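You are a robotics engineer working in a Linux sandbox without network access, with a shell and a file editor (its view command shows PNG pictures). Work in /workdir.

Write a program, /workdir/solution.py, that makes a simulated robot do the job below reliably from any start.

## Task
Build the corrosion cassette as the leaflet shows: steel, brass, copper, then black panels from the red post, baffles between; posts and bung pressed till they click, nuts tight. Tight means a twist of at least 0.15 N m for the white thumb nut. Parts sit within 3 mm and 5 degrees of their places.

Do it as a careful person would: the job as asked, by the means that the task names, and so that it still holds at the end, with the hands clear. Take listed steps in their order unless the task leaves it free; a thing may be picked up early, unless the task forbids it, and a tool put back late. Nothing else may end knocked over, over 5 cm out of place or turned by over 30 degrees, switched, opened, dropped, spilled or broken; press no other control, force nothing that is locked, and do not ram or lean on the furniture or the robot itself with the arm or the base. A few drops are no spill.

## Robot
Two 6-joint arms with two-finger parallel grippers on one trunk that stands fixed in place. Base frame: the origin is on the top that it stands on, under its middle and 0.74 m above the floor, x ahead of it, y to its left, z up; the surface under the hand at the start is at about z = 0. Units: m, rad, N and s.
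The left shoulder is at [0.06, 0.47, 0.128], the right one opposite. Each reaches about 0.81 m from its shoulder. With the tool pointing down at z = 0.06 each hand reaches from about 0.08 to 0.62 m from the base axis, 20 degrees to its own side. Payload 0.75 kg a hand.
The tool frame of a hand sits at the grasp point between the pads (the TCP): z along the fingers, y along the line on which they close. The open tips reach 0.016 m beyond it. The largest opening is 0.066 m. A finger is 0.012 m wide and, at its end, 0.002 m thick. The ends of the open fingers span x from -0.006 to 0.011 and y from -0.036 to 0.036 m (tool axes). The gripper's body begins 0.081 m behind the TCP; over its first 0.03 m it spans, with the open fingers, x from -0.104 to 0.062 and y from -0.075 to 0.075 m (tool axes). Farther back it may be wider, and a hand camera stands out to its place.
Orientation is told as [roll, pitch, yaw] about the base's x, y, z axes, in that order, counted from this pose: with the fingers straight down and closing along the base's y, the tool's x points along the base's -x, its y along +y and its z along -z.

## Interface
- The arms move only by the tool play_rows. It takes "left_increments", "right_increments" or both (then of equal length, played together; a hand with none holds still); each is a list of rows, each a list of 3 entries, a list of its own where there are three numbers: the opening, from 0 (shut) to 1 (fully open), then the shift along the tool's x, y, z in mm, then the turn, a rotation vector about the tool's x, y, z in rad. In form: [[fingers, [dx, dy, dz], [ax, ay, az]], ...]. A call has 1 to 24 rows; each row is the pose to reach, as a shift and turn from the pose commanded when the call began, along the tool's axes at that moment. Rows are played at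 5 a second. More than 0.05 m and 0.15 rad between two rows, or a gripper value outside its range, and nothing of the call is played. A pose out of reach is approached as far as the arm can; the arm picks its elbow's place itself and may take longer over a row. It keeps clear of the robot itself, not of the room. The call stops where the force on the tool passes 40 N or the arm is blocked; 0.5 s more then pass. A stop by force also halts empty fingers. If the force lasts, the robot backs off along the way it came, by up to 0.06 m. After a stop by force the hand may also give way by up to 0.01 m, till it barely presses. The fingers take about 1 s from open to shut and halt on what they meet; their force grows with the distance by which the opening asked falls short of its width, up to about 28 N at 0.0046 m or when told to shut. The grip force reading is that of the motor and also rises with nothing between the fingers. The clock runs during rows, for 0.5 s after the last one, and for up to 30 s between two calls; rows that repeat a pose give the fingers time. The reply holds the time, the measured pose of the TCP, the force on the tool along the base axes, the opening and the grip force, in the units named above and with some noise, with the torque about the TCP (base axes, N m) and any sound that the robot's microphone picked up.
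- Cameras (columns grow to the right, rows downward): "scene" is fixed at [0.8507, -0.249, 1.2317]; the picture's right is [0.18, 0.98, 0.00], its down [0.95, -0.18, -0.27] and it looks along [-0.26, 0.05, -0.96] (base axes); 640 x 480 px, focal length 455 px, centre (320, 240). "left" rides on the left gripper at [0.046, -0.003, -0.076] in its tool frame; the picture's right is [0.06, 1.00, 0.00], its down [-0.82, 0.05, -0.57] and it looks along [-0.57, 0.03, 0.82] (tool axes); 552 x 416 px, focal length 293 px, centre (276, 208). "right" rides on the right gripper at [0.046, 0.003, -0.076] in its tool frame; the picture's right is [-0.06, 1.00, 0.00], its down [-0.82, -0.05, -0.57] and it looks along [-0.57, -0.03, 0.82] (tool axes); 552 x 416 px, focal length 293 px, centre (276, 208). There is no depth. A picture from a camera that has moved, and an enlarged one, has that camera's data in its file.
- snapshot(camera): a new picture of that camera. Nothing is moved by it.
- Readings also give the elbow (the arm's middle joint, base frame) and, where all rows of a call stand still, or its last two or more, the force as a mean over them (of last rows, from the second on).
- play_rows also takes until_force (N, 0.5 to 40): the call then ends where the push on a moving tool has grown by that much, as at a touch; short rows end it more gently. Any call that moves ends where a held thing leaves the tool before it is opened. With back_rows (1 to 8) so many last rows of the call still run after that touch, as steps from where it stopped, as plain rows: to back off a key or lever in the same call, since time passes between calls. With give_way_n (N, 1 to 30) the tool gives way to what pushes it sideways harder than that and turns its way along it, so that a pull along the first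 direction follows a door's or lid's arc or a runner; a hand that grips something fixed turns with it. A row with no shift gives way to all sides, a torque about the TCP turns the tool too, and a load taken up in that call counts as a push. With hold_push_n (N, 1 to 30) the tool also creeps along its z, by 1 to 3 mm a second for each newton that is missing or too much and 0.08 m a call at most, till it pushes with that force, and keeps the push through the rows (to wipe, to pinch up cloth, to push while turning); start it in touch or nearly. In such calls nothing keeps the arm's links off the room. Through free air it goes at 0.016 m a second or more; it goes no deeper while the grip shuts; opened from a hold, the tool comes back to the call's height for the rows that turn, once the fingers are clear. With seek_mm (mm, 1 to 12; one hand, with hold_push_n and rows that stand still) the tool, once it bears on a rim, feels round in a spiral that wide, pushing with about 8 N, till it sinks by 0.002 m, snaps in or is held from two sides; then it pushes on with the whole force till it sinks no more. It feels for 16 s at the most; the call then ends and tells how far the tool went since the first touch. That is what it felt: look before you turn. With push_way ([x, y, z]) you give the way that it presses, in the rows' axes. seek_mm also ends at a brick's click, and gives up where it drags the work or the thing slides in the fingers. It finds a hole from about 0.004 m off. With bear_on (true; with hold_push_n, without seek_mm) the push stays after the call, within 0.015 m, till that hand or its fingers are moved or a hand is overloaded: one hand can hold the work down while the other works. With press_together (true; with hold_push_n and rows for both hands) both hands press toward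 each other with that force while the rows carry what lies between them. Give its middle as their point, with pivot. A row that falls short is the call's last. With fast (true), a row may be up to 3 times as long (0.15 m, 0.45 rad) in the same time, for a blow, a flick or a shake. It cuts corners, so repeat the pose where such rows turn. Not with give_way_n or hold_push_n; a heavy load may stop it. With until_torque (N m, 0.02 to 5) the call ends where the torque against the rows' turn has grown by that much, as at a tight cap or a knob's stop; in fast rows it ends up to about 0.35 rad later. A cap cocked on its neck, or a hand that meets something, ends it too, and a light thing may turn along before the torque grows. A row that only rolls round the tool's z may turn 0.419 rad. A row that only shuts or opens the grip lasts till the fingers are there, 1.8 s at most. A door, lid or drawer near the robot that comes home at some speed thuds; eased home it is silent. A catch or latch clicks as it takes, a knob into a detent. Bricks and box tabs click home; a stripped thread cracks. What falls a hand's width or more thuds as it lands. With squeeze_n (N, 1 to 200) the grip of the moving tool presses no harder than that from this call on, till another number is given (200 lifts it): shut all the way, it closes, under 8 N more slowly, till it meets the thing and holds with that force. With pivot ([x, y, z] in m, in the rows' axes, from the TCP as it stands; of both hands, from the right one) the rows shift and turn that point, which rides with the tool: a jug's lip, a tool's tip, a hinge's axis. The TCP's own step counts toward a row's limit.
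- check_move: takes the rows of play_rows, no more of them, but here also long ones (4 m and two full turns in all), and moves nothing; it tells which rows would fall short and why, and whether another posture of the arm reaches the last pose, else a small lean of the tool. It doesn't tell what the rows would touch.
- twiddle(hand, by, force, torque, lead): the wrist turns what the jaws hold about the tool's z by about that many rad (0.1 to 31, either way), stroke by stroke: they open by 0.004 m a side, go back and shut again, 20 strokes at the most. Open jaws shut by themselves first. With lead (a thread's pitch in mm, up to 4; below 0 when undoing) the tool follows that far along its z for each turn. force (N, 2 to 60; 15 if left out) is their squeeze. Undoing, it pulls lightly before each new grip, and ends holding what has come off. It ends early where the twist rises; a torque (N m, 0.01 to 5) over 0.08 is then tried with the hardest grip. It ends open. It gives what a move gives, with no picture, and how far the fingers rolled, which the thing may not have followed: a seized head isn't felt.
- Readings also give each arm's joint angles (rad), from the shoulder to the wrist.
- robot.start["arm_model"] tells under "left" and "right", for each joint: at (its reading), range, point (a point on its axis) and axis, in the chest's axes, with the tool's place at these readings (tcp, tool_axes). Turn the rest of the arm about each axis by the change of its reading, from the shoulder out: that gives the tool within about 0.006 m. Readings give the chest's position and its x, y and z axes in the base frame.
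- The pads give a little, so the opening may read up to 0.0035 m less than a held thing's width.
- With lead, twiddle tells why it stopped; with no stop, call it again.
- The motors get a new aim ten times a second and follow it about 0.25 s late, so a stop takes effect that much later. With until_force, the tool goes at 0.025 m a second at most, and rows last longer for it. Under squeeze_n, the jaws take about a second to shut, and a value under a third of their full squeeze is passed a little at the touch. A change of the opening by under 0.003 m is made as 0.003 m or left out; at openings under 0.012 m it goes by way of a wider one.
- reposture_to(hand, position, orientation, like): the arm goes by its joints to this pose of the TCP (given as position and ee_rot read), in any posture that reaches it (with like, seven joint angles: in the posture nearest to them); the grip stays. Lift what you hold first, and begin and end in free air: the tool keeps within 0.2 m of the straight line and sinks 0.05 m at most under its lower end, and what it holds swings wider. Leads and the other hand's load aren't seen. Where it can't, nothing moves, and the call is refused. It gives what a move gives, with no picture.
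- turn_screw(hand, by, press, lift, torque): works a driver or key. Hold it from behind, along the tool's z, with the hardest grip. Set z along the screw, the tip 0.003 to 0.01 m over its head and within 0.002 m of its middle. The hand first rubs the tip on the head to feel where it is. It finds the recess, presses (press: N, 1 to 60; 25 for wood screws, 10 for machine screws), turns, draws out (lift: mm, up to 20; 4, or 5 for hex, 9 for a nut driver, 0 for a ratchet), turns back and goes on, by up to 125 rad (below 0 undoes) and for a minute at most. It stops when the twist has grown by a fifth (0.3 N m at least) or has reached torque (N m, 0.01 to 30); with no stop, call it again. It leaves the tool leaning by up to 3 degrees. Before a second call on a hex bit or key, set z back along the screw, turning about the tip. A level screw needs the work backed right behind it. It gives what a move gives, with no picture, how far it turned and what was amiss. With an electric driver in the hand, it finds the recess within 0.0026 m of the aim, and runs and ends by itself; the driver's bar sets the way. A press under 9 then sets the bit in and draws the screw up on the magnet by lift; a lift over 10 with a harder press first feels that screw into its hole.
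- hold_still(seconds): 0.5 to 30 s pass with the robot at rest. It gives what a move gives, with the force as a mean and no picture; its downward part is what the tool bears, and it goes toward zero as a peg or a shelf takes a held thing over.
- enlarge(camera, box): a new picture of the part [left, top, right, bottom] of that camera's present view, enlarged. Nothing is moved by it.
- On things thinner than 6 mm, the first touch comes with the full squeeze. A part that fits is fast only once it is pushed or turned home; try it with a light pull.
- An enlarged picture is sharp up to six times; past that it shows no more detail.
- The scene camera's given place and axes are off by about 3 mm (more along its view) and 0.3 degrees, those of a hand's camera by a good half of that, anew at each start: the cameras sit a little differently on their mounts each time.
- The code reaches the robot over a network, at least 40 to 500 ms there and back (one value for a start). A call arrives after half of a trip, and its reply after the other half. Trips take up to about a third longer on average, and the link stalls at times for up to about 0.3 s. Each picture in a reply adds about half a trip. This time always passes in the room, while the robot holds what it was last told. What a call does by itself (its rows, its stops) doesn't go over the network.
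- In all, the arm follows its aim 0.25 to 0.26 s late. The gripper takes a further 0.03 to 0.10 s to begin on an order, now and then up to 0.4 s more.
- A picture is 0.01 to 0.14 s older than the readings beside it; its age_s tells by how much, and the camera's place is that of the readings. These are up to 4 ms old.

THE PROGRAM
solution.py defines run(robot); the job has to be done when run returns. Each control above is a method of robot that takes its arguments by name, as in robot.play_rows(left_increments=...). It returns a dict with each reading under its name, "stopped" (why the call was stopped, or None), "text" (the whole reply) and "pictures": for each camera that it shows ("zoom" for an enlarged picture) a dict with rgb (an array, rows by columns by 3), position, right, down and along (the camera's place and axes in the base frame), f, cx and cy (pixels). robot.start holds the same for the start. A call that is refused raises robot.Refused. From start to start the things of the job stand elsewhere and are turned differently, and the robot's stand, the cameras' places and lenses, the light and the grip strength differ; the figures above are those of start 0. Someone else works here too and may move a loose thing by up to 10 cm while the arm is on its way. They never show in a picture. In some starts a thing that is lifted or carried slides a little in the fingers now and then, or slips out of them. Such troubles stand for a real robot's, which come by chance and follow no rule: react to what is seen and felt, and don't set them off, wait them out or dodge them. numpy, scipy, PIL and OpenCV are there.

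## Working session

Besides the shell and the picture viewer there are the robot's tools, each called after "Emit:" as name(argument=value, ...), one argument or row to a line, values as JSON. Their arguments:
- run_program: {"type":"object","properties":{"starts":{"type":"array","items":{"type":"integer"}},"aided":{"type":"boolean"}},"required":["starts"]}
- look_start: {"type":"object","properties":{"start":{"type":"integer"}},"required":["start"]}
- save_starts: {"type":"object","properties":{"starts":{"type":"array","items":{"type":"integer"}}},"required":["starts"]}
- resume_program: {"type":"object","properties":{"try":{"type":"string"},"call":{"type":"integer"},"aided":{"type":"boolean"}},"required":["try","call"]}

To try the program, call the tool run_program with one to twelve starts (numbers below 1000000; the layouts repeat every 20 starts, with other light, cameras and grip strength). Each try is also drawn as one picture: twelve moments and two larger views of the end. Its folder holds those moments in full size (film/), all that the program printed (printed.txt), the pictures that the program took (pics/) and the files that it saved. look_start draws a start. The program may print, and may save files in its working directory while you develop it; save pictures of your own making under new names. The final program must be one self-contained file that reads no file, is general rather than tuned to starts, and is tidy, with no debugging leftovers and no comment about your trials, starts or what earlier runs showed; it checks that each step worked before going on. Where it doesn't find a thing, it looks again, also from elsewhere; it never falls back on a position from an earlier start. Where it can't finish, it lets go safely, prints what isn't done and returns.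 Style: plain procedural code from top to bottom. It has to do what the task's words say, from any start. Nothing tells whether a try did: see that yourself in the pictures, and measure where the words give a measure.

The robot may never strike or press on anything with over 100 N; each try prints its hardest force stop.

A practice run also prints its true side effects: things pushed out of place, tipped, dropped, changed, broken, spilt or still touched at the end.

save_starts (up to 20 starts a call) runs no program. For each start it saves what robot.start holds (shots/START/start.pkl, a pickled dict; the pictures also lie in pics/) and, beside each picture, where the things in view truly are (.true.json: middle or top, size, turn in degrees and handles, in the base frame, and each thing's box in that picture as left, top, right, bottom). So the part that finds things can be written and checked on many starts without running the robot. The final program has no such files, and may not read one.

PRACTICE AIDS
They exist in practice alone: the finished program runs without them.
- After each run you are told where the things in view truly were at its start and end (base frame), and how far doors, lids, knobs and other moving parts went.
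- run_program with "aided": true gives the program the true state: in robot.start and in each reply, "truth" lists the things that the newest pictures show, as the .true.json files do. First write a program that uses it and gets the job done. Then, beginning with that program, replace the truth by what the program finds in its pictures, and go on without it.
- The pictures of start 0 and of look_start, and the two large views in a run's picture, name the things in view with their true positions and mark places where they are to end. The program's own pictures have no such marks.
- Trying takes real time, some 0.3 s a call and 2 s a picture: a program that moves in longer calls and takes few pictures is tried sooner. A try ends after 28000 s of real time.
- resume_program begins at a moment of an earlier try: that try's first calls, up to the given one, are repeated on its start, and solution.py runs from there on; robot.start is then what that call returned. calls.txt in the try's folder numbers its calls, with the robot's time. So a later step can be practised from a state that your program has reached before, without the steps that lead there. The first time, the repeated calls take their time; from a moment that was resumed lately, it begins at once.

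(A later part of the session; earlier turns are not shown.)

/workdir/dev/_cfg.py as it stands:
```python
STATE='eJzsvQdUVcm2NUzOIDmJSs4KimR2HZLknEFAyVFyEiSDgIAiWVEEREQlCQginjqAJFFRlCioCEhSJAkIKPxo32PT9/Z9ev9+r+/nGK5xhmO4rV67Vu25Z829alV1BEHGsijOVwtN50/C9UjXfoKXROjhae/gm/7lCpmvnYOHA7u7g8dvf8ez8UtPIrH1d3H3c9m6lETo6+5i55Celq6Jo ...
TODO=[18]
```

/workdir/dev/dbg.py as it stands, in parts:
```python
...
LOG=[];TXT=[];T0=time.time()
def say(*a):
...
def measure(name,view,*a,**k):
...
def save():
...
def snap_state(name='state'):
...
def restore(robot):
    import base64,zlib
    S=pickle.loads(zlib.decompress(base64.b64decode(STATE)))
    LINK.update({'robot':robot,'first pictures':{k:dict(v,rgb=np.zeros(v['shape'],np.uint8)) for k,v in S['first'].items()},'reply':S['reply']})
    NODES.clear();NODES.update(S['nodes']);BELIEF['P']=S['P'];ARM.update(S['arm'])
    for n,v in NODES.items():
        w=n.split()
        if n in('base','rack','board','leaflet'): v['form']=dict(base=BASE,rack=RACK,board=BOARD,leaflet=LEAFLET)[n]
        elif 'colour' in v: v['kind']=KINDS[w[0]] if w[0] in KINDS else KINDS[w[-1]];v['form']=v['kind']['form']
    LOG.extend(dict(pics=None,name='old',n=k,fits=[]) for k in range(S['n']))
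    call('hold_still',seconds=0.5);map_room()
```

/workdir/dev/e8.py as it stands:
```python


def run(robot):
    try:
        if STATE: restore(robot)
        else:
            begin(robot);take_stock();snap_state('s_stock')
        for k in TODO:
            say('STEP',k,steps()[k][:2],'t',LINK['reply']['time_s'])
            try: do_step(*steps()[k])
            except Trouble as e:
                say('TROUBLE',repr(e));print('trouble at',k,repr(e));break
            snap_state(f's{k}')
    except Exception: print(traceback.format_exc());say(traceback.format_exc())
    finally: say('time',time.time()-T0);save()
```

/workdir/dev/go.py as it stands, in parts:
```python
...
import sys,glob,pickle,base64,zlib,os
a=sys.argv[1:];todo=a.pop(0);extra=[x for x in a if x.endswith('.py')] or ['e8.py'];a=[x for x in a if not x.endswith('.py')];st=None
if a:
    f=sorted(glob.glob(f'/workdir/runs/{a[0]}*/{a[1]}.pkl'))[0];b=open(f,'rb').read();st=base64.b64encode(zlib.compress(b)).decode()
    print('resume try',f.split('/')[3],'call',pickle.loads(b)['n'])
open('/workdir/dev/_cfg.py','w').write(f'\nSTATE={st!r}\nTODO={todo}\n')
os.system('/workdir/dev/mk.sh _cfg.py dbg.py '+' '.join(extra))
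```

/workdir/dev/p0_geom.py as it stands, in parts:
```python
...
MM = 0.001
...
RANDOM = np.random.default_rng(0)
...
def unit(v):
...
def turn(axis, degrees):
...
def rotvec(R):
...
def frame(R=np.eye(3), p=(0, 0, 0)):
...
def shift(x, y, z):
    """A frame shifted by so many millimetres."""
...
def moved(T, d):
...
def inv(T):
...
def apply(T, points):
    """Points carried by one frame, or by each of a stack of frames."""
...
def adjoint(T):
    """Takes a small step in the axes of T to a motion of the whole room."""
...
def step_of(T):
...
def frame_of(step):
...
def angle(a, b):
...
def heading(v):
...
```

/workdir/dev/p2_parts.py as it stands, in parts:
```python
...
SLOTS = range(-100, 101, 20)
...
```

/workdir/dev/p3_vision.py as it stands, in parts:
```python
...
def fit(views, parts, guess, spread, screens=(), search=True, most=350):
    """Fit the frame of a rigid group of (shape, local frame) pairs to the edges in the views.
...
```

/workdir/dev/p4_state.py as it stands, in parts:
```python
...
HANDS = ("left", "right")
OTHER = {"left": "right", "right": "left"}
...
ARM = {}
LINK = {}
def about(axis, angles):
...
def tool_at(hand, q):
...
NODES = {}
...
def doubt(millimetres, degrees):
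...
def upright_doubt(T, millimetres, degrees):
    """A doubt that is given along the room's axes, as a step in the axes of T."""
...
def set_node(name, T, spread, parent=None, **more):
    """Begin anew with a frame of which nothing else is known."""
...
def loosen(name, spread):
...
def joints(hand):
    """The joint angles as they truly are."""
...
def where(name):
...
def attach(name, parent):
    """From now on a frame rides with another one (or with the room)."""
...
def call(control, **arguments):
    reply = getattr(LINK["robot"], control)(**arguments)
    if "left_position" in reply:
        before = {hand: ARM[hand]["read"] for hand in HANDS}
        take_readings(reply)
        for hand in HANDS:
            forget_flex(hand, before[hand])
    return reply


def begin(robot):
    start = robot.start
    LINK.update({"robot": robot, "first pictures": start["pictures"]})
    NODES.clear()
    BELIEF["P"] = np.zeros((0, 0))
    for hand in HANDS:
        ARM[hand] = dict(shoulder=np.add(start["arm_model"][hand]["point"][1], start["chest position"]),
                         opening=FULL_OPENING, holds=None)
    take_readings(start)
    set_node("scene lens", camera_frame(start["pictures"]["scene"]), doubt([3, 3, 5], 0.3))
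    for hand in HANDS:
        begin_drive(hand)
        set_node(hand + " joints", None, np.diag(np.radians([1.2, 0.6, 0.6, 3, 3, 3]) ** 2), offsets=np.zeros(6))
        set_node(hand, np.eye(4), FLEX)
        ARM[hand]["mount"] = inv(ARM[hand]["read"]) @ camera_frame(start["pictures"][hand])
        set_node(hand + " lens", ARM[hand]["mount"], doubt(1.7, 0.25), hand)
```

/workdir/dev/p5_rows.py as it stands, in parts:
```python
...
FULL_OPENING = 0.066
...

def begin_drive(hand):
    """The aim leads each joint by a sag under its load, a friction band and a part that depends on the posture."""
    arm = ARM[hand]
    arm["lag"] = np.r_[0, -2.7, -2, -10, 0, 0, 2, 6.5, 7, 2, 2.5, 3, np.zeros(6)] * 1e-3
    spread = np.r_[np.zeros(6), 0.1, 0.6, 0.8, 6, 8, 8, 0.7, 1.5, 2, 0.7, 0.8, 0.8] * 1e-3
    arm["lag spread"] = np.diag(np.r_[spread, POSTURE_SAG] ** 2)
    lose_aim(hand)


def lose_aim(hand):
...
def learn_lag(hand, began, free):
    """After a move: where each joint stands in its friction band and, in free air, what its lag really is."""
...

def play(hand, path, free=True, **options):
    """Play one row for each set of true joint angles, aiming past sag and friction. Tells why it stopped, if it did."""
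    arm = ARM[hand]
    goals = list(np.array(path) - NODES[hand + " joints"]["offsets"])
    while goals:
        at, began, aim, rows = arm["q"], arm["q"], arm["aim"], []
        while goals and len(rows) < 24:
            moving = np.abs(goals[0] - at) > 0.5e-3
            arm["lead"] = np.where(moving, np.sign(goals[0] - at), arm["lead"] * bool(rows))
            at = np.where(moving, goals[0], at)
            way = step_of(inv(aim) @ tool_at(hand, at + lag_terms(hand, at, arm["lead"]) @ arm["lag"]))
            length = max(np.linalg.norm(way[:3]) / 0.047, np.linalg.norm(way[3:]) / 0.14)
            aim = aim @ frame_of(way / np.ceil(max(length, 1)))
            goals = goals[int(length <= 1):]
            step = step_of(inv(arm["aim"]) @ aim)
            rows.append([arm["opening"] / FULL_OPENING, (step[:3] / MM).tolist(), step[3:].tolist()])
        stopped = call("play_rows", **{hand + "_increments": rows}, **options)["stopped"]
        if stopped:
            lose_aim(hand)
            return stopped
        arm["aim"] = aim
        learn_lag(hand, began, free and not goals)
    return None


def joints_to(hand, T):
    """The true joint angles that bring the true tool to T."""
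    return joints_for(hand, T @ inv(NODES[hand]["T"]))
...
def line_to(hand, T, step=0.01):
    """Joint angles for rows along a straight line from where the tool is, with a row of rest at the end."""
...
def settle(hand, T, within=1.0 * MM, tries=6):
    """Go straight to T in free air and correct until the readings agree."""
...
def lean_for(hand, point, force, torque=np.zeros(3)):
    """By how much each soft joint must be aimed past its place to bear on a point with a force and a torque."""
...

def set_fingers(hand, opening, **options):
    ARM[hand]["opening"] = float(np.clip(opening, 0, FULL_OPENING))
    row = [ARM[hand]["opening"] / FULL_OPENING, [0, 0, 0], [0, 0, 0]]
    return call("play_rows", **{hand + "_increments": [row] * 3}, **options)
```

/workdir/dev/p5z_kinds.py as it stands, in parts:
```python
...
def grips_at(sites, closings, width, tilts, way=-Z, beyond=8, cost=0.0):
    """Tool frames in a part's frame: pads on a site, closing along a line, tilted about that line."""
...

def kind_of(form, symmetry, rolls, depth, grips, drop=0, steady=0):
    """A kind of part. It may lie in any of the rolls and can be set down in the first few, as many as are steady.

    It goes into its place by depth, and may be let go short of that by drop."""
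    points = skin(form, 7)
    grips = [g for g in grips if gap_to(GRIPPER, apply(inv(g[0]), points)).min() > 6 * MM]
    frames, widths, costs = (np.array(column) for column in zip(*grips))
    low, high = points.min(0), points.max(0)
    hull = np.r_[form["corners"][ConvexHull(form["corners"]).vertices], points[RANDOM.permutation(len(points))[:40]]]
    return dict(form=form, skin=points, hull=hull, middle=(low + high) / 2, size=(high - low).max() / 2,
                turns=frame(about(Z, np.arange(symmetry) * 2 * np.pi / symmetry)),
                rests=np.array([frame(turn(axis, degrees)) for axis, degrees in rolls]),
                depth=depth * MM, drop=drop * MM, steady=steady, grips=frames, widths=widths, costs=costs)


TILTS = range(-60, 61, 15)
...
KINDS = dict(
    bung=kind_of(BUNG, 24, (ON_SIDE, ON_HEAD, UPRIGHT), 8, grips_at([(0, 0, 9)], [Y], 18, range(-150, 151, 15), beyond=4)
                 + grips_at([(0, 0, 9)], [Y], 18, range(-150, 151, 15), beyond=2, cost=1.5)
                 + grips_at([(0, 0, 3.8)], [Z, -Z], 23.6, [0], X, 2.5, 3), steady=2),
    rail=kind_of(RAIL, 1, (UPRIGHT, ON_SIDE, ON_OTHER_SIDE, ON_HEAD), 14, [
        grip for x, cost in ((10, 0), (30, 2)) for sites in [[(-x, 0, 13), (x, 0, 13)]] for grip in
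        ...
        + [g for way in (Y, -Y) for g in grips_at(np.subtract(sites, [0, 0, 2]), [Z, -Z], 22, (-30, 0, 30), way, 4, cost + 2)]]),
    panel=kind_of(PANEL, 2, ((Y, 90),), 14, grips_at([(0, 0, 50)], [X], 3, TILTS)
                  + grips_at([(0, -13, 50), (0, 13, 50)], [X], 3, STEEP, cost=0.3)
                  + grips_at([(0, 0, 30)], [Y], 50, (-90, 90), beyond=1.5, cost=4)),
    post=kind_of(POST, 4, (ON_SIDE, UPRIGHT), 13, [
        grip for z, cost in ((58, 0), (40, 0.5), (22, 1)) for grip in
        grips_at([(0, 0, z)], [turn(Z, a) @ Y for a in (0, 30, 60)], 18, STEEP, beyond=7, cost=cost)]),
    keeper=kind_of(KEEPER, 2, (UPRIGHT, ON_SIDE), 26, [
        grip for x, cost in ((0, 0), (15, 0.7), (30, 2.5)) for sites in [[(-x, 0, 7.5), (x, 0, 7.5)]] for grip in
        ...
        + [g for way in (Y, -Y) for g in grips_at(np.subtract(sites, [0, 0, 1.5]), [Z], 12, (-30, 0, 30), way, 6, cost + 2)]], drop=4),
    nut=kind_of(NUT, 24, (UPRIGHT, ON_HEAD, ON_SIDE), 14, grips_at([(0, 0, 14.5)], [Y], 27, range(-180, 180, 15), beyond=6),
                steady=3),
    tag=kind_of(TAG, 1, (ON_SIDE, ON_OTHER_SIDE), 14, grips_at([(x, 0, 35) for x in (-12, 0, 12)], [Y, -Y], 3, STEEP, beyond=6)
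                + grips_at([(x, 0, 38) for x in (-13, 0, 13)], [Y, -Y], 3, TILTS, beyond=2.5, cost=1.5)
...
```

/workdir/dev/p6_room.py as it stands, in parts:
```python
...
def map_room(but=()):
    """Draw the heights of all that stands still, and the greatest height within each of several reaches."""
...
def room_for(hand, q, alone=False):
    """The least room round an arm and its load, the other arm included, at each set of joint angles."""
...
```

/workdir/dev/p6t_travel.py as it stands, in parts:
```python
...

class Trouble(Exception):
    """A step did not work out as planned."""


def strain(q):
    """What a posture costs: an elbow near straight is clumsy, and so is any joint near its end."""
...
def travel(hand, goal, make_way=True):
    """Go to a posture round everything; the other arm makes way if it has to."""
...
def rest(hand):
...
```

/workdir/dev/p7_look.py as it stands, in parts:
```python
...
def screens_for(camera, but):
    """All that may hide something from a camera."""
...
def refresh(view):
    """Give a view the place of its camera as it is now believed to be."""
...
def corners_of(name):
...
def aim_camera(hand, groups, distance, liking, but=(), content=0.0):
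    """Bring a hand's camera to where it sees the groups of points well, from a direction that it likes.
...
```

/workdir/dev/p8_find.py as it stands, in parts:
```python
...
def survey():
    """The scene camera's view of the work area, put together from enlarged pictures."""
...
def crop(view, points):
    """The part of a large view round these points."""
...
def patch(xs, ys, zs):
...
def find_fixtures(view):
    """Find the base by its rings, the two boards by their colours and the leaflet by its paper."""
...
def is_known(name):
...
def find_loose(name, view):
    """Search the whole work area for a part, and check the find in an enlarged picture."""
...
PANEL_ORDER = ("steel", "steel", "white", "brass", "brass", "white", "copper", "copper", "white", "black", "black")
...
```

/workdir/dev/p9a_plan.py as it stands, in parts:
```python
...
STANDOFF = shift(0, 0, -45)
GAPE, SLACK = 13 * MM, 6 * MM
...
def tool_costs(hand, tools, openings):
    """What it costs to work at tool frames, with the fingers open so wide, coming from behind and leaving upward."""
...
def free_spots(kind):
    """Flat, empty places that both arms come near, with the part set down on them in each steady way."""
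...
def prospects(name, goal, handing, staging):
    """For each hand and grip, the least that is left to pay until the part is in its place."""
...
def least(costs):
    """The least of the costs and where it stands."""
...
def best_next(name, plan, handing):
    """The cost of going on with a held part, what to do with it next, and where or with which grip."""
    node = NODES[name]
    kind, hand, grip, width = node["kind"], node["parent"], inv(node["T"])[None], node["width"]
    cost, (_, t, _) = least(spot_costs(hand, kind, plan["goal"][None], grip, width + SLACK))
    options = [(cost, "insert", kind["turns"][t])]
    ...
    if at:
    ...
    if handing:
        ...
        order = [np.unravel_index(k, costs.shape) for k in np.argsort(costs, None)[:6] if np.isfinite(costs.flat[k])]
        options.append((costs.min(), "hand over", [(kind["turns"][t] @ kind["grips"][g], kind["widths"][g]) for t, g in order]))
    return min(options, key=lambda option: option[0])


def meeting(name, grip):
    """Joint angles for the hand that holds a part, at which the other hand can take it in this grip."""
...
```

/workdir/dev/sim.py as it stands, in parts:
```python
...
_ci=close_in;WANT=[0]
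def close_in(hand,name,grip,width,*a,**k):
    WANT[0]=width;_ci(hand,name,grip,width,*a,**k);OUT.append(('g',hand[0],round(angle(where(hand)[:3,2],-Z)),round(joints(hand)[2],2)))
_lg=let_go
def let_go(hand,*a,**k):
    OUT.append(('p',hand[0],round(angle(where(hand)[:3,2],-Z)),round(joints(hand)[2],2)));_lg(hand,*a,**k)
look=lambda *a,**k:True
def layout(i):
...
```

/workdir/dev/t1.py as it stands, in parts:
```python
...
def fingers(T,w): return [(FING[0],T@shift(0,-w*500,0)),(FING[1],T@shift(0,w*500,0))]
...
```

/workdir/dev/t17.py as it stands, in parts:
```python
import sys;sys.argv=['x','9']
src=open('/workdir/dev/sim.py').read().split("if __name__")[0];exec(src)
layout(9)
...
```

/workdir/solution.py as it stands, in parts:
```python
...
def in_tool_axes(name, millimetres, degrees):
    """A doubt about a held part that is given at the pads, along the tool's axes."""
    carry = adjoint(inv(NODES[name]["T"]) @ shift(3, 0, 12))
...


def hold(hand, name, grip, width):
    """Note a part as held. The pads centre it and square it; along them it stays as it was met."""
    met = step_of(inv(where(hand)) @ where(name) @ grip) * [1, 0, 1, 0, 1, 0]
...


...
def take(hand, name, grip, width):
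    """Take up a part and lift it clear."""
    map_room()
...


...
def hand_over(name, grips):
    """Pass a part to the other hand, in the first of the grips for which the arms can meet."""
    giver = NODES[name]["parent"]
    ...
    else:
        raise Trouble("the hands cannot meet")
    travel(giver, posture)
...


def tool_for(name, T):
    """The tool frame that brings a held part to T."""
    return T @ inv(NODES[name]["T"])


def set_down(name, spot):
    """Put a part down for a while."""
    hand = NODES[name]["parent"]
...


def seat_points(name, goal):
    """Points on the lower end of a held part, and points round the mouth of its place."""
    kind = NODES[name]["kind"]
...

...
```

```bash
cd /workdir/dev; cp p9b_handle.py old_p9b.txt; python3 - <<'E'
s=open('p4_state.py').read()
s=s.replace('''    reply = getattr(LINK["robot"], control)(**arguments)
''','''    reply = getattr(LINK["robot"], control)(**arguments)
    LINK["clicks"] += any(sound in str(reply.get("heard")) for sound in ("snap", "click"))
''').replace('''"first pictures": start["pictures"]})''','''"first pictures": start["pictures"], "clicks": 0})''')
open('p4_state.py','w').write(s)

s=open('p6t_travel.py').read()
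s=s.replace('''class Trouble(Exception):
    """A step did not work out as planned."""


''','')
open('p6t_travel.py','w').write(s)

s=open('p5_rows.py').read()
s=s.replace('''def begin_drive(hand):''','''class Trouble(Exception):
    """A step did not work out as planned."""


def begin_drive(hand):''')
s=s.replace('''        if stopped:
            lose_aim(hand)
            return stopped
        arm["aim"] = aim
        learn_lag(hand, began, free and not goals)
    return None
''','''        if stopped:
            lose_aim(hand)
        else:
            arm["aim"] = aim
            learn_lag(hand, began, free and not goals)
        check_grips()
        if stopped:
            return stopped
    return None
''')
s=s.replace('''def play(hand''','''def grips_well(hand, width):
    return max(width - 5 * MM, 0.4 * MM) < ARM[hand]["width"] < width + 3 * MM


def check_grips():
    """A hand whose fingers have met has lost its part."""
    for hand, arm in ARM.items():
        if arm["holds"] and arm["width"] < 0.4 * MM:
            name, arm["holds"] = arm["holds"], None
            attach(name, None)
            NODES[name]["known"] = False
            raise Trouble(f"the {name} has slipped out of the {hand} hand")


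def play(hand''')
s=s.replace('''def set_fingers(hand, opening, **options):''','''def set_fingers(hand, opening, squeeze=200):''').replace('''[row] * 3}, **options)''','''[row] * 3}, squeeze_n=squeeze)''')
open('p5_rows.py','w').write(s)

s=open('p5z_kinds.py').read()
s=s.replace('''def kind_of(form, symmetry, rolls, depth, grips, drop=0, steady=0):''','''def kind_of(form, symmetry, rolls, depth, crown, grips, drop=0, steady=0, clicks=False):''')
s=s.replace('''    It goes into its place by depth, and may be let go short of that by drop."""''','''    It goes into its place by depth, may be let go short of that by drop, and can be pushed on at its crown."""''')
s=s.replace('''depth=depth * MM, drop=drop * MM, steady=steady, grips=frames''','''depth=depth * MM, crown=shift(*crown), drop=drop * MM, steady=steady, clicks=clicks,
                grips=frames''')
s=s.replace("UPRIGHT), 8, grips_at","UPRIGHT), 8, (0, 0, 15.6),\n                 grips_at").replace("X, 2.5, 3), steady=2)","X, 2.5, 3), steady=2, clicks=True)")
s=s.replace("ON_HEAD), 14, [","ON_HEAD), 14, (10, 0, 22), [")
s=s.replace("((Y, 90),), 14, ","((Y, 90),), 14, (0, 0, 60), ")
s=s.replace("UPRIGHT), 13, [","UPRIGHT), 13, (0, 0, 69), [").replace("beyond=7, cost=cost)]),","beyond=7, cost=cost)], clicks=True),")
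s=s.replace("ON_SIDE), 26, [","ON_SIDE), 26, (0, 0, 12), [")
s=s.replace("ON_SIDE), 14, grips_at([(0, 0, 14.5)], [Y], 27, range(-180, 180, 15), beyond=6),\n                steady=3)","ON_SIDE), 6.5, (0, 0, 21),\n                grips_at([(0, 0, 14.5)], [Y], 27.4, range(-180, 180, 15), beyond=6), steady=3)")
s=s.replace("ON_OTHER_SIDE), 14, grips_at([(x, 0, 35)","ON_OTHER_SIDE), 14, (0, 0, 42),\n                grips_at([(x, 0, 35)")
open('p5z_kinds.py','w').write(s)
E
cat > p9b_handle.py <<'E'


# ---------------------------------------------------------------- handling parts

FIXTURES = ("base", "board", "rack")


def in_tool_axes(name, millimetres, degrees):
    """A doubt about a held part that is given at the pads, along the tool's axes."""
    carry = adjoint(inv(NODES[name]["T"]) @ shift(3, 0, 12))
    return carry @ doubt(np.array(millimetres), np.array(degrees)) @ carry.T


def may_have_slid(name):
    """How far off a part is looked for; a held one slides and turns only along the pads."""
    return in_tool_axes(name, [8, 1, 8], [4, 15, 2]) if NODES[name]["parent"] in HANDS else doubt(10, 12)


def after_contact(name):
    """A touch may have shifted a thing a little on the table, or in the fingers."""
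    held = NODES[name]["parent"] in HANDS
    loosen(name, in_tool_axes(name, [1, 0.3, 1], [2, 2, 1]) if held else upright_doubt(where(name), [0.6, 0.6, 0], [0, 0, 0.25]))


def hold(hand, name, grip, width):
    """Note a part as held. The pads centre it and square it; along them it stays as it was met."""
    met = step_of(inv(where(hand)) @ where(name) @ grip) * [1, 0, 1, 0, 1, 0]
    for arm in ARM.values():
        arm["holds"] = None if arm["holds"] == name else arm["holds"]
    set_node(name, frame_of(met) @ inv(grip), np.zeros((6, 6)), hand, width=width, known=True)
    loosen(name, in_tool_axes(name, [1.2, 0.5, 1.2], [2.5, 2.5, 1.5]))
    ARM[hand]["holds"] = name


def let_go(hand, parent, gap):
    name, ARM[hand]["holds"] = ARM[hand]["holds"], None
    set_fingers(hand, NODES[name]["width"] + gap)
    attach(name, parent)
    loosen(name, doubt(1.5, 2.5) + doubt(NODES[name]["kind"]["drop"] / MM * Z, 0))


def back_off(hand):
    play(hand, line_to(hand, where(hand) @ STANDOFF), free=False)


def look(camera, names, points):
    """Take a picture of some points and measure some things in it; tells of each whether it is there."""
    view = picture_of(camera, points)
    return [measure(name, view, stray=doubt(6, 2) if name in FIXTURES else may_have_slid(name)) for name in names]


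def rule_out_lookalikes(name, view):
    """From afar a loose part may be mistaken for itself turned over or, if it is a rail, moved along by some teeth."""
    kind, T = NODES[name]["kind"], where(name)
    others = [frame(turn(axis, 180), kind["middle"]) @ frame(p=-kind["middle"]) for axis in (X, Y, Z)]
    others = [] if kind is KINDS["panel"] or kind is KINDS["tag"] else others[:1] if len(kind["turns"]) > 1 else others
    others += [shift(x, 0, 0) for x in SLOTS if x and kind is KINDS["rail"]]
    screens, spread, fits = screens_for(view["camera"], [name]), doubt(2.5, np.clip(0.2 / kind["size"], 1.5, 8)), []
    for other in [np.eye(4)] + others:
        found, _, share, count = fit([refresh(view)], [(kind["form"], np.eye(4))], T @ other, spread, screens, most=1500)
        fits.append((count * (share - 0.6) * (1 if fits else 1.08) - 10 * bool(fits), found))
    best = max(range(len(fits)), key=lambda k: fits[k][0])
    if best and fits[best][0] > 0:
        set_node(name, fits[best][1], spread)
        measure(name, view)


def close_in(hand, name, grip, width):
    """Come up to a part, look at it, put the fingers round it and shut them. False if it lies otherwise than planned."""
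    node, planned = NODES[name], where(name) @ grip
    ARM[hand]["opening"] = min(FULL_OPENING, width + 36 * MM)
    travel(hand, joints_to(hand, planned @ STANDOFF), node["parent"] not in HANDS)
    view = picture_of(hand, np.r_[corners_of(name), apply(planned, patch((-30, 30), (-30, 30), [15]))])
    for fixture in FIXTURES:
        measure(fixture, view, stray=doubt(6, 2))
    seen = measure(name, view, stray=may_have_slid(name) + doubt(2, 1))
    if node["parent"] is None:
        rule_out_lookalikes(name, view)
        seen = seen or measure(name, view)
    if not seen:
        raise Trouble(f"the {name} is not where it was")
    off = step_of(inv(planned) @ where(name) @ grip)
    if np.linalg.norm(off[:3]) > 9 * MM or np.linalg.norm(off[3:]) > 0.2:
        return False
    ARM[hand]["opening"] = min(FULL_OPENING, width + GAPE)
    settle(hand, where(name) @ grip @ shift(0, 0, -28), 2 * MM)
    settle(hand, where(name) @ grip, 1.0 * MM, 4)
    set_fingers(hand, 0)
    if not grips_well(hand, width):
        set_fingers(hand, width + GAPE)
        back_off(hand)
        raise Trouble(f"the {hand} hand has missed the {name}")
    return True


def check_hold(name):
    """See how a part sits in its hand."""
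    loosen(name, in_tool_axes(name, [1, 0.2, 1], [1, 2, 0.5]))
    return look(NODES[name]["parent"], [name], corners_of(name))[0]


def take(hand, name, grip, width):
    """Take up a part and lift it clear."""
    support = NODES[name]["parent"]
    if close_in(hand, name, grip, width):
        hold(hand, name, grip, width)
        play(hand, line_to(hand, moved(where(hand), 0.035 * Z), 6 * MM), free=False)
        if support:
            after_contact(support)
        check_hold(name)


def hand_over(name, grips):
    """Pass a part to the other hand, in the first of the grips for which the arms can meet."""
    giver = NODES[name]["parent"]
    taker = OTHER[giver]
    for grip, width in grips:
        posture = meeting(name, grip)
        if posture is not None:
            break
    else:
        raise Trouble("the hands cannot meet")
    travel(giver, posture)
    before = NODES[name]["T"]
    check_hold(name)
    if not has_slid(name, before) and close_in(taker, name, grip, width) :
        gap = NODES[name]["width"] + GAPE
        ARM[giver]["holds"] = None
        set_fingers(giver, gap)
        hold(taker, name, grip, width)
        back_off(giver)
        check_hold(name)


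def has_slid(name, before):
    """Whether a held part sits so differently in its hand that the plan for it no longer stands."""
    off = step_of(inv(before @ shift(0, 0, 0)) @ NODES[name]["T"])
    pads = apply(inv(before), [3 * MM, 0, 12 * MM]) - apply(inv(NODES[name]["T"]), [3 * MM, 0, 12 * MM])
    return np.linalg.norm(pads) > 4 * MM or angle(before[:3, 2], NODES[name]["T"][:3, 2]) > 7


def tool_for(name, T):
    """The tool frame that brings a held part to T."""
    return T @ inv(NODES[name]["T"])


def set_down(name, spot):
    """Put a part down for a while."""
    hand, before = NODES[name]["parent"], NODES[name]["T"]
    travel(hand, joints_to(hand, tool_for(name, moved(spot, 0.03 * Z))))
    check_hold(name)
    if has_slid(name, before):
        return
    settle(hand, tool_for(name, moved(spot, 6 * MM * Z)), 2 * MM)
    play(hand, line_to(hand, tool_for(name, moved(spot, -1.5 * MM * Z)), 3 * MM), free=False)
    let_go(hand, None, GAPE)
    back_off(hand)
    if not look(hand, FIXTURES + (name,), np.r_[corners_of(name), apply(spot, patch((-30, 30), (-30, 30), (-30, 30)))])[-1]:
        raise Trouble(f"the {name} has not stayed where it was put")


# ---------------------------------------------------------------- putting parts in their places

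def seat_points(name, goal):
    """Points on the lower end of a held part, and points round the mouth of its place."""
    kind = NODES[name]["kind"]
    low = kind["skin"][kind["skin"][:, 2] < kind["skin"][:, 2].min() + 22 * MM]
    low = low[RANDOM.permutation(len(low))[:40]]
    mouth = apply(where("base") @ goal, low * [1, 1, 0] + (low[:, 2].min() + kind["depth"] + 2 * MM) * Z)
    return apply(where(name), low), mouth


def watch(name, goal, cameras):
    """See from both hands how a part stands against its place."""
    points = np.r_[corners_of(name), seat_points(name, goal)[1], apply(where("base") @ goal, patch((-35, 35), (-35, 35), [0]))]
    seen = [look(camera, ["base", name], points) for camera in cameras]
    for thing, verdicts in zip(("base", name), zip(*seen)):
        if not any(verdicts):
            raise Trouble(f"the {thing} is not where it should be")


def offset_of(name, goal):
    """How far a part's middle is from its place, along the axes of that place, and by how many degrees it is off."""
    kind, T = NODES[name]["kind"], inv(where("base") @ goal) @ where(name)
    turned = angle(T[:3, 2], Z) if len(kind["turns"]) > 4 else np.degrees(np.linalg.norm(rotvec(T[:3, :3])))
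    return apply(T, kind["middle"]) - kind["middle"], turned


def bear_down(hand, point, forces):
    """Push straight down on a point, harder and harder, till something clicks."""
    q, lean, clicks = joints(hand), lean_for(hand, point, -Z), LINK["clicks"]
    for force in forces:
        if play(hand, q + np.outer([0.85, 1, 1, 1, 1], force * lean), free=False) or LINK["clicks"] > clicks:
            break
        if np.linalg.norm(tool_at(hand, q)[:3, 3] - tool_at(hand, joints(hand))[:3, 3]) > 12 * MM:
            break
    play(hand, joints(hand) + np.outer([0.5, 0, 0], force * lean), free=False)
    after_contact("base")


def lower(name, goal, aside):
    """Bring a held part down into its place; if it stands on the rim, draw it up again."""
    hand, kind = NODES[name]["parent"], NODES[name]["kind"]

    def above(height):
        return tool_for(name, moved(where("base") @ goal, aside + height * Z))

    settle(hand, above(kind["depth"] + 3 * MM), 0.8 * MM)
    for height in (max(kind["depth"] - 7 * MM, 0), kind["drop"] - 1.5 * MM):
        play(hand, line_to(hand, above(height), 2.5 * MM), free=False)
        if offset_of(name, goal)[0][2] > max(height + 4 * MM, kind["depth"] - 3.5 * MM):
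            break
    after_contact(name)
    after_contact("base")
    watch(name, goal, (OTHER[hand], hand))
    if offset_of(name, goal)[0][2] < max(kind["drop"] + 2 * MM, kind["depth"] - 4 * MM):
        return True
    play(hand, line_to(hand, moved(where(hand), 8 * MM * Z), 4 * MM), free=False)
    return False


def insert(name, goal):
    """Put a held part in its place, press it home if it is a push fit, and let go of it."""
    node = NODES[name]
    hand, kind, before = node["parent"], node["kind"], node["T"]
    other = OTHER[hand]
    travel(hand, joints_to(hand, tool_for(name, moved(where("base") @ goal, (kind["depth"] + 20 * MM) * Z))))
    loosen(name, in_tool_axes(name, [1, 0.2, 1], [1, 2, 0.5]))
    ARM[other]["opening"] = FULL_OPENING
    own = unit((where(hand + " lens")[:3, 3] - where(name)[:3, 3]) * [1, 1, 0])
    aim_camera(other, seat_points(name, goal), max(0.15, 1.8 * kind["size"]),
               lambda ways: 4 * np.abs(ways[:, 2] - 0.62) + 1.5 * (ways @ own) ** 2, [name], 4.0)
    watch(name, goal, (other, hand))
    clicks = LINK["clicks"]
    for attempt in range(6):
        if has_slid(name, before):
            return
        settle(hand, tool_for(name, moved(where("base") @ goal, (kind["depth"] + 5 * MM) * Z)), 1.5 * MM)
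        watch(name, goal, (other, hand))
        if not has_slid(name, before) and lower(name, goal, turn(Z, 90 * attempt) @ X * MM * (attempt > 1)):
            break
    else:
        raise Trouble(f"the {name} does not go into its place")
    if kind["clicks"] and LINK["clicks"] == clicks:
        bear_down(hand, where(name)[:3, 3], range(8, 33, 4))
    let_go(hand, "base", SLACK)
    node.update(place=goal, clicked=LINK["clicks"] > clicks)
    back_off(hand)
    watch(name, goal, (other, hand))


def push_home(name, forces):
    """Push on the crown of a part that stands in its place, with the fingertips."""
    kind = NODES[name]["kind"]
    neck = 8 * MM * (kind is KINDS["post"])
    pokes = np.array([grip for grip, _, _ in grips_at([(0, 0, 0)], [Y], 0, TILTS, beyond=0)])
    pokes = kind["crown"] @ KINDS["nut"]["turns"][:, None] @ pokes
    map_room([name])
    leaning = 3 * (1 + pokes[..., 2, 2]) + np.abs(pokes[..., 0, 1]) * (kind is KINDS["tag"])
    costs = np.array([tool_costs(hand, where(name) @ pokes, 2.5 * neck) + leaning for hand in HANDS])
    cost, (k, *at) = least(costs + RANDOM.uniform(0, 0.3, costs.shape))
    if not np.isfinite(cost):
        raise Trouble(f"the {name} cannot be reached to push it home")
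    hand, poke = HANDS[k], pokes[tuple(at)]
    map_room()
    ARM[hand]["opening"] = FULL_OPENING / 2
    travel(hand, joints_to(hand, where(name) @ poke @ STANDOFF))
    watch(name, NODES[name]["place"], [hand])
    ARM[hand]["opening"] = 2.5 * neck
    settle(hand, moved(where(name) @ poke, 5 * MM * Z))
    set_fingers(hand, 0)
    clicks, foot = LINK["clicks"], where(name)[:3, 3]
    play(hand, line_to(hand, moved(where("base") @ NODES[name]["place"] @ inv(NODES[name]["place"]) @ NODES[name]["T"] @ poke,
                                   -max(offset_of(name, NODES[name]["place"])[0][2], 1.5 * MM) * Z), 2.5 * MM), free=False)
    bear_down(hand, foot, forces)
    NODES[name]["clicked"] |= LINK["clicks"] > clicks
    loosen(name, doubt(np.array([0.5, 0.5, 4]), 1))
    set_fingers(hand, 2.5 * neck)
    back_off(hand)
    set_fingers(hand, FULL_OPENING / 2)
    watch(name, NODES[name]["place"], [hand])


def is_seated(name):
    """Whether a part that was put in its place sits there as it should; if it only stands high, it is pushed home."""
    node = NODES[name]
    for last in (False, False, False, True):
        off, turned = offset_of(name, node["place"])
        if node["clicked"] and node["kind"]["clicks"]:
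            return True
        if np.linalg.norm(off[:2]) > 4 * MM or turned > 8 or off[2] > node["kind"]["depth"] - 2.5 * MM:
            return False
        if off[2] < (3 if node["kind"] is KINDS["nut"] else 1.8) * MM and not node["kind"]["clicks"]:
            return True
        if not last:
            push_home(name, range(12, 37, 4) if node["kind"]["clicks"] else (4, 8))
    return False


def bring(names, goal):
    """Bring one of these parts to a place on the base, and tell which."""
    for _ in range(14):
        names = [name for name in names if NODES[name]["parent"] in HANDS or "place" in NODES[name]] or names
        if "place" in NODES[names[0]]:
            if is_seated(names[0]):
                return names[0]
            del NODES[names[0]]["place"]
        held = NODES[names[0]]["parent"] in HANDS
        for handing, staging, enough in ((False, False, 4.5), (True, False, 11), (True, True, np.inf)):
            map_room(names if len(names) == 1 else ())
            plan, options = prospects(names[0], goal, handing, staging), []
            for name in names:
                map_room([name])
                options.append((best_next(name, plan, handing) if held else best_take(name, plan)) + (name,))
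            cost, what, *how, name = min(options, key=lambda option: option[0])
            if cost < enough:
                break
        else:
            raise Trouble(f"there is no way to handle the {names[0]}")
        map_room()
        if not held:
            take(what, name, *how)
        elif what == "hand over":
            hand_over(name, *how)
        elif what == "set down":
            set_down(name, *how)
        else:
            insert(name, goal @ how[0])
    raise Trouble(f"the {names[0]} does not get to its place")
E
cat > p9c_nuts.py <<'E'


# ---------------------------------------------------------------- running the nuts down

PITCH, THREAD, TIGHT = 1.25 * MM, 7 * MM, 0.22


def best_stroke(stud):
    """The hand, the grip and the first and last heading of the best long clockwise stroke round a stud."""
    kind, headings, options = KINDS["nut"], np.arange(720, -1, -10), []
    for hand in HANDS:
        for grip, cost in zip(kind["grips"][kind["grips"][:, 2, 2] < -0.45], kind["costs"][kind["grips"][:, 2, 2] < -0.45]):
            tools = stud @ frame(about(Z, np.radians(headings))) @ grip
            costs = tool_costs(hand, tools, 0.04)
            smooth = np.abs(np.diff(joints_to(hand, tools), axis=0)).max(1) < 0.45
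            options += [(costs[a:b + 1].max() + 2 * cost + 30 / (b - a), hand, grip, headings[a], headings[b])
                        for a in range(36) for b in range(a + 3, a + 19) if smooth[a:b].all()]
    cost, *stroke = min(options, key=lambda option: option[0])
    if not np.isfinite(cost):
        raise Trouble("no hand can turn the nut")
    return stroke


def round_nut(name, grip, heading, sink=0.0):
    return frame(where("base")[:3, :3] @ turn(Z, heading), where(name)[:3, 3] - sink * Z) @ grip


def sweep(hand, name, grip, first, last, sink=0.0, **options):
    """Carry a hand round the axis of a nut, from one heading to another."""
    count = int(abs(last - first) / 7.5) + 1
    shares = np.minimum(np.arange(1, count + 3) / count, 1)
    tools = np.array([round_nut(name, grip, first + s * (last - first), s * sink) for s in shares])
    return play(hand, joints_to(hand, tools), **options)


def twist_taken(hand, name, grip, heading, squeeze):
    """The twist that a nut takes in a few small turns, less what the same turns read with open fingers."""
    readings = []
    for opening in (0.04, 0):
        settle(hand, round_nut(name, grip, heading), tries=3)
        set_fingers(hand, opening, squeeze)
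        readings.append([])
        for done in range(0, 20, 4):
            sweep(hand, name, grip, heading - done, heading - done - 4, free=False)
            readings[-1].append(LINK["reply"][hand + "_wrist_torque"][2])
            if not opening and readings[1][-1] - np.median(readings[0]) > TIGHT + 0.06:
                break
    set_fingers(hand, 0.04)
    return max(readings[1]) - np.median(readings[0])


def screw_down(name, seat):
    """Turn a nut down its stud, stroke by stroke, till it takes the twist that is asked for."""
    map_room([name])
    hand, grip, first, last = best_stroke(where("base") @ moved(seat, 2 * MM * Z))
    map_room()
    rest(OTHER[hand])
    ARM[hand]["opening"] = 0.04
    travel(hand, joints_to(hand, round_nut(name, grip, first) @ STANDOFF))
    resisted, tests, turned = False, 0, 0
    while turned < 2.2 * THREAD / PITCH * 360 and tests < 12:
        after_contact("base")
        loosen(name, doubt(np.array([0.2, 0.2, 0.5]), 0.3))
        if look(hand, ["base", "keeper", name], apply(where(name), patch((-45, 45), (-45, 45), (0, 21))))[-1] is False:
            raise Trouble(f"the {name} is not on its stud")
        height = offset_of(name, seat)[0][2]
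        settle(hand, round_nut(name, grip, first), 0.9 * MM, 4)
        if height < (2.5 if resisted else 0.5) * MM:
            if twist_taken(hand, name, grip, first, min(22 + 2 * tests, 30)) > TIGHT:
                return back_off(hand)
            tests += resisted
            settle(hand, round_nut(name, grip, first), 0.9 * MM, 4)
        sink = PITCH * (first - last) / 360
        set_fingers(hand, 0, 18)
        resisted = bool(sweep(hand, name, grip, first, last, sink + 0.5 * MM * (height > 5 * MM), free=False, until_torque=TIGHT))
        set_fingers(hand, 0.04)
        reached = heading((inv(round_nut(name, np.eye(4), first)) @ where(hand) @ inv(grip))[:3, 0])
        reached = first - (20 - reached) % 360 + 20
        NODES[name]["T"] = moved(NODES[name]["T"], -min(max(height, 0), PITCH * (first - reached) / 360) * Z)
        turned += max(first - reached, 30)
        sweep(hand, name, grip, reached, first)
    back_off(hand)
    raise Trouble(f"the {name} does not come tight")
E
cat > p9d_run.py <<'E'


# ---------------------------------------------------------------- the job

def steps():
    """The leaflet's steps in their order: the colour and kind of each part, and its place on the base."""
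    return ([("orange", "bung", shift(-80, -48, 18)), ("blue", "rail", shift(0, -24, 18)),
             ("blue", "rail", shift(0, 24, 18) @ frame(turn(Z, 180)))]
            + [(colour, "panel", shift(x, 0, 26)) for colour, x in zip(PANEL_ORDER, SLOTS)]
            + [("red", "post", shift(-148, 0, 18)), ("green", "post", shift(148, 0, 18)), ("grey", "keeper", shift(0, 0, 87))]
            + [("white", "nut", shift(x, 0, 99)) for x in (-148, 148)] + [("purple", "tag", shift(70, -52, 18))])


def parts_left(colour=None, kind=None):
    return [name for name, node in NODES.items() if node.get("colour") and not node.get("done")
            and (kind is None or (node["colour"], node["kind"]) == (colour, KINDS[kind]))]


def do_step(colour, kind, goal):
    names = [name for name in parts_left(colour, kind) if is_known(name)]
    if not names:
        raise Trouble(f"no {colour} {kind} is to be seen")
    name = bring(names, moved(goal, THREAD * Z) if kind == "nut" else goal)
    if kind == "nut":
        screw_down(name, goal)
    set_node(name, frame(NODES[name]["place"][:3, :3], goal[:3, 3]), doubt(0.3, 0.5), "base", fast=kind == "rail", done=True)


def draw_back():
    """Bring both arms out of the work and to rest, with what they hold."""
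    for hand in HANDS:
        if not ARM[hand]["holds"]:
            set_fingers(hand, max(ARM[hand]["opening"], ARM[hand]["width"] + SLACK))
    map_room()
    for hand in sorted(HANDS, key=lambda hand: bool(ARM[hand]["holds"])):
        if room_for(hand, joints(hand)[None])[0] < 10 * MM and not ARM[hand]["holds"]:
            back_off(hand)
        rest(hand)


def take_stock_again():
    """After a mishap, see what has moved and find it again."""
    draw_back()
    view = survey()
    for name in FIXTURES:
        after_contact(name)
        NODES[name]["known"] = measure(name, crop(view, corners_of(name)), 0.5, doubt(6, 2)) is not False
    if not find_fixtures(view):
        raise Trouble("the base or a board cannot be seen")
    for name in parts_left():
        if NODES[name]["parent"] in HANDS:
            continue
        loose = NODES[name]["parent"] is None
        if is_known(name) and measure(name, crop(view, corners_of(name)), 0.6 if loose else 0.4) is False:
            NODES[name]["known"] = False
    for name in parts_left():
        if not is_known(name):
            NODES[name].pop("place", None)
            find_loose(name, view)


def let_go_safely():
    """Lay down what the hands still hold, and leave the arms clear of the work."""
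    for hand in HANDS:
        name = ARM[hand]["holds"]
        if name:
            map_room()
            spots = free_spots(dict(NODES[name]["kind"], steady=3))
            spots = spots[:, None] @ NODES[name]["kind"]["turns"]
            cost, at = least(tool_costs(hand, tool_for(name, spots), NODES[name]["width"] + GAPE))
            if np.isfinite(cost):
                set_down(name, spots[at])
    draw_back()


def run(robot):
    begin(robot)
    left, reason = steps(), None
    try:
        take_stock()
        mishaps = 0
        while left and mishaps < 7:
            try:
                if mishaps:
                    take_stock_again()
                do_step(*left[0])
                left, mishaps = left[1:], 0
            except (Trouble, robot.Refused) as trouble:
                reason, mishaps = trouble, mishaps + 1
                for name in parts_left(*left[0][:2]):
                    NODES[name]["misses"] = 0.7 * mishaps
        let_go_safely()
    except (Trouble, robot.Refused) as trouble:
        reason = trouble
    if left:
        print(f"Stopped, as {reason}. Not done:", ", ".join(f"{colour} {kind}" for colour, kind, _ in left))
    else:
        print("The cassette is built.")
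E
python3 - <<'E'
s=open('/workdir/dev/p9b_handle.py').read()
s=s.replace("width) :","width):").replace("    off = step_of(inv(before @ shift(0, 0, 0)) @ NODES[name][\"T\"])\n","")
s=s.replace('''    play(hand, line_to(hand, moved(where("base") @ NODES[name]["place"] @ inv(NODES[name]["place"]) @ NODES[name]["T"] @ poke,
                                   -max(offset_of(name, NODES[name]["place"])[0][2], 1.5 * MM) * Z), 2.5 * MM), free=False)
''','''    high = max(offset_of(name, NODES[name]["place"])[0][2], 1.5 * MM)
    play(hand, line_to(hand, moved(where(name) @ poke, -high * Z), 2.5 * MM), free=False)
''')
open('/workdir/dev/p9b_handle.py','w').write(s)
s=open('/workdir/dev/p9d_run.py').read()
s=s.replace('''(node["colour"], node["kind"]) == (colour, KINDS[kind]))]''','''node["colour"] == colour and node["kind"] is KINDS[kind])]''')
open('/workdir/dev/p9d_run.py','w').write(s)
E
cat > e9.py <<'E'


def brief(x):
    if isinstance(x,np.ndarray): return ''
    if isinstance(x,(float,np.floating)): return round(float(x),4)
    return x if isinstance(x,(str,int,bool,range,type(None),np.bool_)) else ''
def wrap(fn,after=None):
    f=globals()[fn]
    def g(*a,**k):
        say('>',fn,*[brief(x) for x in a])
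        try: r=f(*a,**k)
        except Trouble as e:
            if not getattr(e,'said',0): say('TROUBLE',e);e.said=1;print(len(LOG),'trouble:',e)
            raise
        if after: say('<',fn,brief(r),*after(r,*a))
        return r
    globals()[fn]=g
def offs(n,g):
    o,t=offset_of(n,g);return np.round(o*1e3,1),round(t,1)
def tilt(h): return f'tilt {angle(where(h)[:3,2],-Z):.0f} bend {joints(h)[2]:.2f}'
wrap('close_in',lambda r,h,n,g,w:(tilt(h),'w',ARM[h]['width']*1e3,np.round(step_of(inv(where(h))@where(n)@g)[:3]*1e3,1)))
wrap('hand_over');wrap('set_down');wrap('take_stock_again');wrap('screw_down');wrap('find_loose',lambda r,n,v:(np.round(where(n)[:3,3]*1e3),np.round(where(n)[:3,2],2)))
wrap('lower',lambda r,n,g,a:(*offs(n,g),tilt(NODES[n]['parent'])))
wrap('insert',lambda r,n,g:offs(n,g));wrap('push_home',lambda r,n,f:offs(n,NODES[n]['place']))
wrap('bear_down',lambda r,h,p,f:(LINK['clicks'],));wrap('twist_taken',lambda r,*a:())
wrap('rule_out_lookalikes',lambda r,n,v:(np.round(where(n)[:3,3]*1e3),np.round(where(n)[:3,2],2),round(heading(where(n)[:3,0]))))
_bs=best_stroke
def best_stroke(s):
    r=_bs(s);say('stroke',r[0],round(angle(r[1][:3,2],-Z)),r[2],r[3]);return r
_sw=sweep
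def sweep(hand,name,grip,first,last,*a,**k):
    r=_sw(hand,name,grip,first,last,*a,**k)
    if last<first: say('  sweep',first,last,LINK['reply'][hand+'_wrist_torque'][2],round(NODES[name]['T'][2,3]*1e3-99,1))
    return r
_do=do_step
def do_step(colour,kind,goal):
    k=[i for i,s in enumerate(ALL) if np.allclose(s[2],goal)][0]
    say('STEP',k,colour,kind,'t',LINK['reply']['time_s'],'real',round(time.time()-T0));snap_state(f'b{k}_{len(LOG)}');save_txt()
    _do(colour,kind,goal)
_again=take_stock_again
def take_stock_again():
    snap_state(f'm_{len(LOG)}');_again()
def save_txt(): open('log.txt','w').write('\n'.join(TXT)+'\n')
ALL=steps()
if TODO: steps=lambda:[ALL[k] for k in TODO]
if STATE:
    begin=restore
    take_stock=(lambda:take_stock_again()) if MISHAP else lambda:None
_run=run
def run(robot):
    try: _run(robot)
    except Exception: print(traceback.format_exc()[-900:]);say(traceback.format_exc())
    finally:
        say('time',time.time()-T0)
        try:
            for k in range(3): picture_of('scene',apply(where('base'),patch((-170+k*110,-50+k*110),(-64,64),(0,120))))
        finally: save()
E
python3 - <<'E'
s=open('/workdir/dev/go.py').read()
s=s.replace("or ['e8.py']","or ['e9.py']").replace("/{a[1]}.pkl'","/{a[1]}*.pkl'").replace("TODO={todo}\\n'","TODO={todo}\\nMISHAP={bool(a) and a[1][0]==\"m\"}\\n'")
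open('/workdir/dev/go.py','w').write(s)
s=open('/workdir/dev/dbg.py').read()
s=s.replace("'reply':S['reply']})","'reply':S['reply'],'clicks':0})")
open('/workdir/dev/dbg.py','w').write(s)
s=open('/workdir/dev/sim.py').read()
s=s.replace("look=lambda *a,**k:True","""look=lambda c,names,p:[True]*len(names)
picture_of=lambda *a,**k:None;measure=lambda *a,**k:True;rule_out_lookalikes=lambda *a:None
def bear_down(*a): LINK['clicks']+=1
def is_seated(n): return True
def screw_down(n,seat):
    map_room([n]);r=best_stroke(where('base')@moved(seat,2*MM*Z));OUT.append(('X',f"{r[0][0]}{angle(r[1][:3,2],-Z):.0f}/{r[2]-r[3]}"))
_bt=best_take
def best_take(*a):
    r=_bt(*a);COST.append(r[0]);return r
COST=[]""")
s=s.replace("WANT[0]=width;_ci(hand,name,grip,width,*a,**k);OUT","WANT[0]=width;OUT.append(('PLAN',0,min(COST+[np.inf])));COST.clear();r=_ci(hand,name,grip,width,*a,**k);OUT").replace("round(joints(hand)[2],2)))\n_lg","round(joints(hand)[2],2)));return r\n_lg")
s=s.replace("        OUT=[]\n","        OUT=[];COST.clear()\n        if len(sys.argv)>2 and st[1] not in sys.argv[2]:\n            set_node(parts_left(*st[:2])[0],st[2],doubt(.3,.3),'base',done=True);continue\n")
open('/workdir/dev/sim.py','w').write(s)
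E
(python3 sim.py 0,1,2,3,4,5,6,7,8,9 bung,rail,nut,tag > s1.txt 2>&1 &  python3 sim.py 10,11,12,13,14,15,16,17,18,19 bung,rail,nut,tag > s2.txt 2>&1; wait); cat s1.txt s2.txt
```

```text
L0 bun[14]L30>0R45>45 rai[10]L15R57>45 rai[4]L30>30 nut[5]L15>15R15>15!r15/140! nut[1]L45>45!l30/120! tag[12]R60>60  29 s
L1 bun[12]L15>15R45>45 rai[8]L15R21>45 rai[7]L30R8>30 nut[6]L15>15R30>30!r0/180! nut[1]L45>45!l45/70! tag[4]R45>45  22 s
L2 bun[14]R30>0R45>45 rai[7]L30R55>45 rai[7]L45>45b.6 nut[6]L30>30R30>30!r0/180! nut[1]L45>45!l30/90! tag[3]R30>30  24 s
L3 bun[21]L45>45R33>60 rai[3]R30>30 rai[7]L30R46>45 nut[6]L30>30R15>15!r0/180! nut[1]L45>45!l30/60! tag[1]R15>15  26 s
L4 bun[15]L30>30R45>45 rai[10]L15>15b.5 rai[3]L30>30 nut[5]L0>0R30>30!r30/90! nut[1]L45>45!l0/180! tag[6]R45L41>30  23 s
L5 bun[13]L30>30R45>45 rai[4]L15>15 rai[inf]!there is no way to handle the rail 1! nut[2]L60>60!r30/80! nut[0]L0>0!l0/180! tag[6]R45L32>15  15 s
L6 bun[14]L30>0R45>45 rai[4]L30>30 rai[3]L30>30 nut[2]L60>60!r0/180! nut[1]L15>15!l0/180! tag[4]R45>45  14 s
L7 bun[15]L47>45R60>30 rai[4]L30>30 rai[3]L30>30 nut[2]L60>60!r0/180! nut[1]L15>15!l0/180! tag[7]R30L16>30  16 s
L8 bun[19]L60b.5>30R45>45 rai[8]L15R40>45 rai[4]L45>45 nut[6]L15>15R15>15!r30/130! nut[1]L30>30!l30/110! tag[16]R30L45>60  19 s
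L9 bun[13]L0>45R45>45 rai[10]L15R25>45 rai[3]L45>45 nut[5]L15>15R15>15!r15/150! nut[1]L15>15!l30/120! tag[8]R45L42>30  20 s
L10 bun[13]L30>30R45>45 rai[5]L45>45 rai[3]L45>45 nut[5]L15>15R15>15!r0/180! nut[1]L15>15!l30/140! tag[5]R45>45  28 s
L11 bun[14]L30>0R45>45 rai[8]L15R40>45 rai[inf]!there is no way to handle the rail 1! nut[5]L15>15R15>15!r0/180! nut[1]L15>15!l30/130! tag[6]R45>45  19 s
L12 bun[14]L47>45R45>45 rai[12]L0R84L73>45 rai[3]L30>30 nut[6]L0>0R45>45!r30/90! nut[1]L15>15!l15/150! tag[6]R30L44>30  23 s
L13 bun[13]L45>45R45>45 rai[5]L45>45 rai[3]L30>30 nut[8]L60>60b.6!r30/120! nut[1]L15>15!l30/130! tag[8]R30L41>30  16 s
L14 bun[7]L30>60 rai[4]L30>30 rai[3]L30>30 nut[6]L60>60b.6!r30/110! nut[1]L0>0!l0/180! tag[6]R45L58>30  8 s
L15 bun[14]L45>45R45>45 rai[9]L15R38>45 rai[3]L45>45 nut[5]L15>15R15>15!r0/180! nut[1]L15>15!l30/120! tag[5]R45>45  20 s
L16 bun[17]L30>0R45>45 rai[9]L15R64>45 rai[4]L45>45 nut[5]L15>15R15>15!r0/180! nut[1]L30>30!l30/90! tag[4]R30>30  21 s
L17 bun[13]L30>0R45>45 rai[4]L30>30 rai[3]L30>30 nut[2]L60>60!r30/140! nut[1]L15>15!l0/180! tag[7]R45L24>30  15 s
L18 bun[13]L47>45R45>45 rai[7]L30>30b.6 rai[3]L30>30 nut[5]L60>60b.5!r0/180! nut[1]L15>15!l15/140! tag[4]R45>45  16 s
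L19 bun[14]L45>0R45>45 rai[11]L15R33>45 rai[inf]!there is no way to handle the rail 1! nut[6]L15>15R15>15!r30/120! nut[1]L15>15!l30/130! tag[8]R45L21>30  19 s
```

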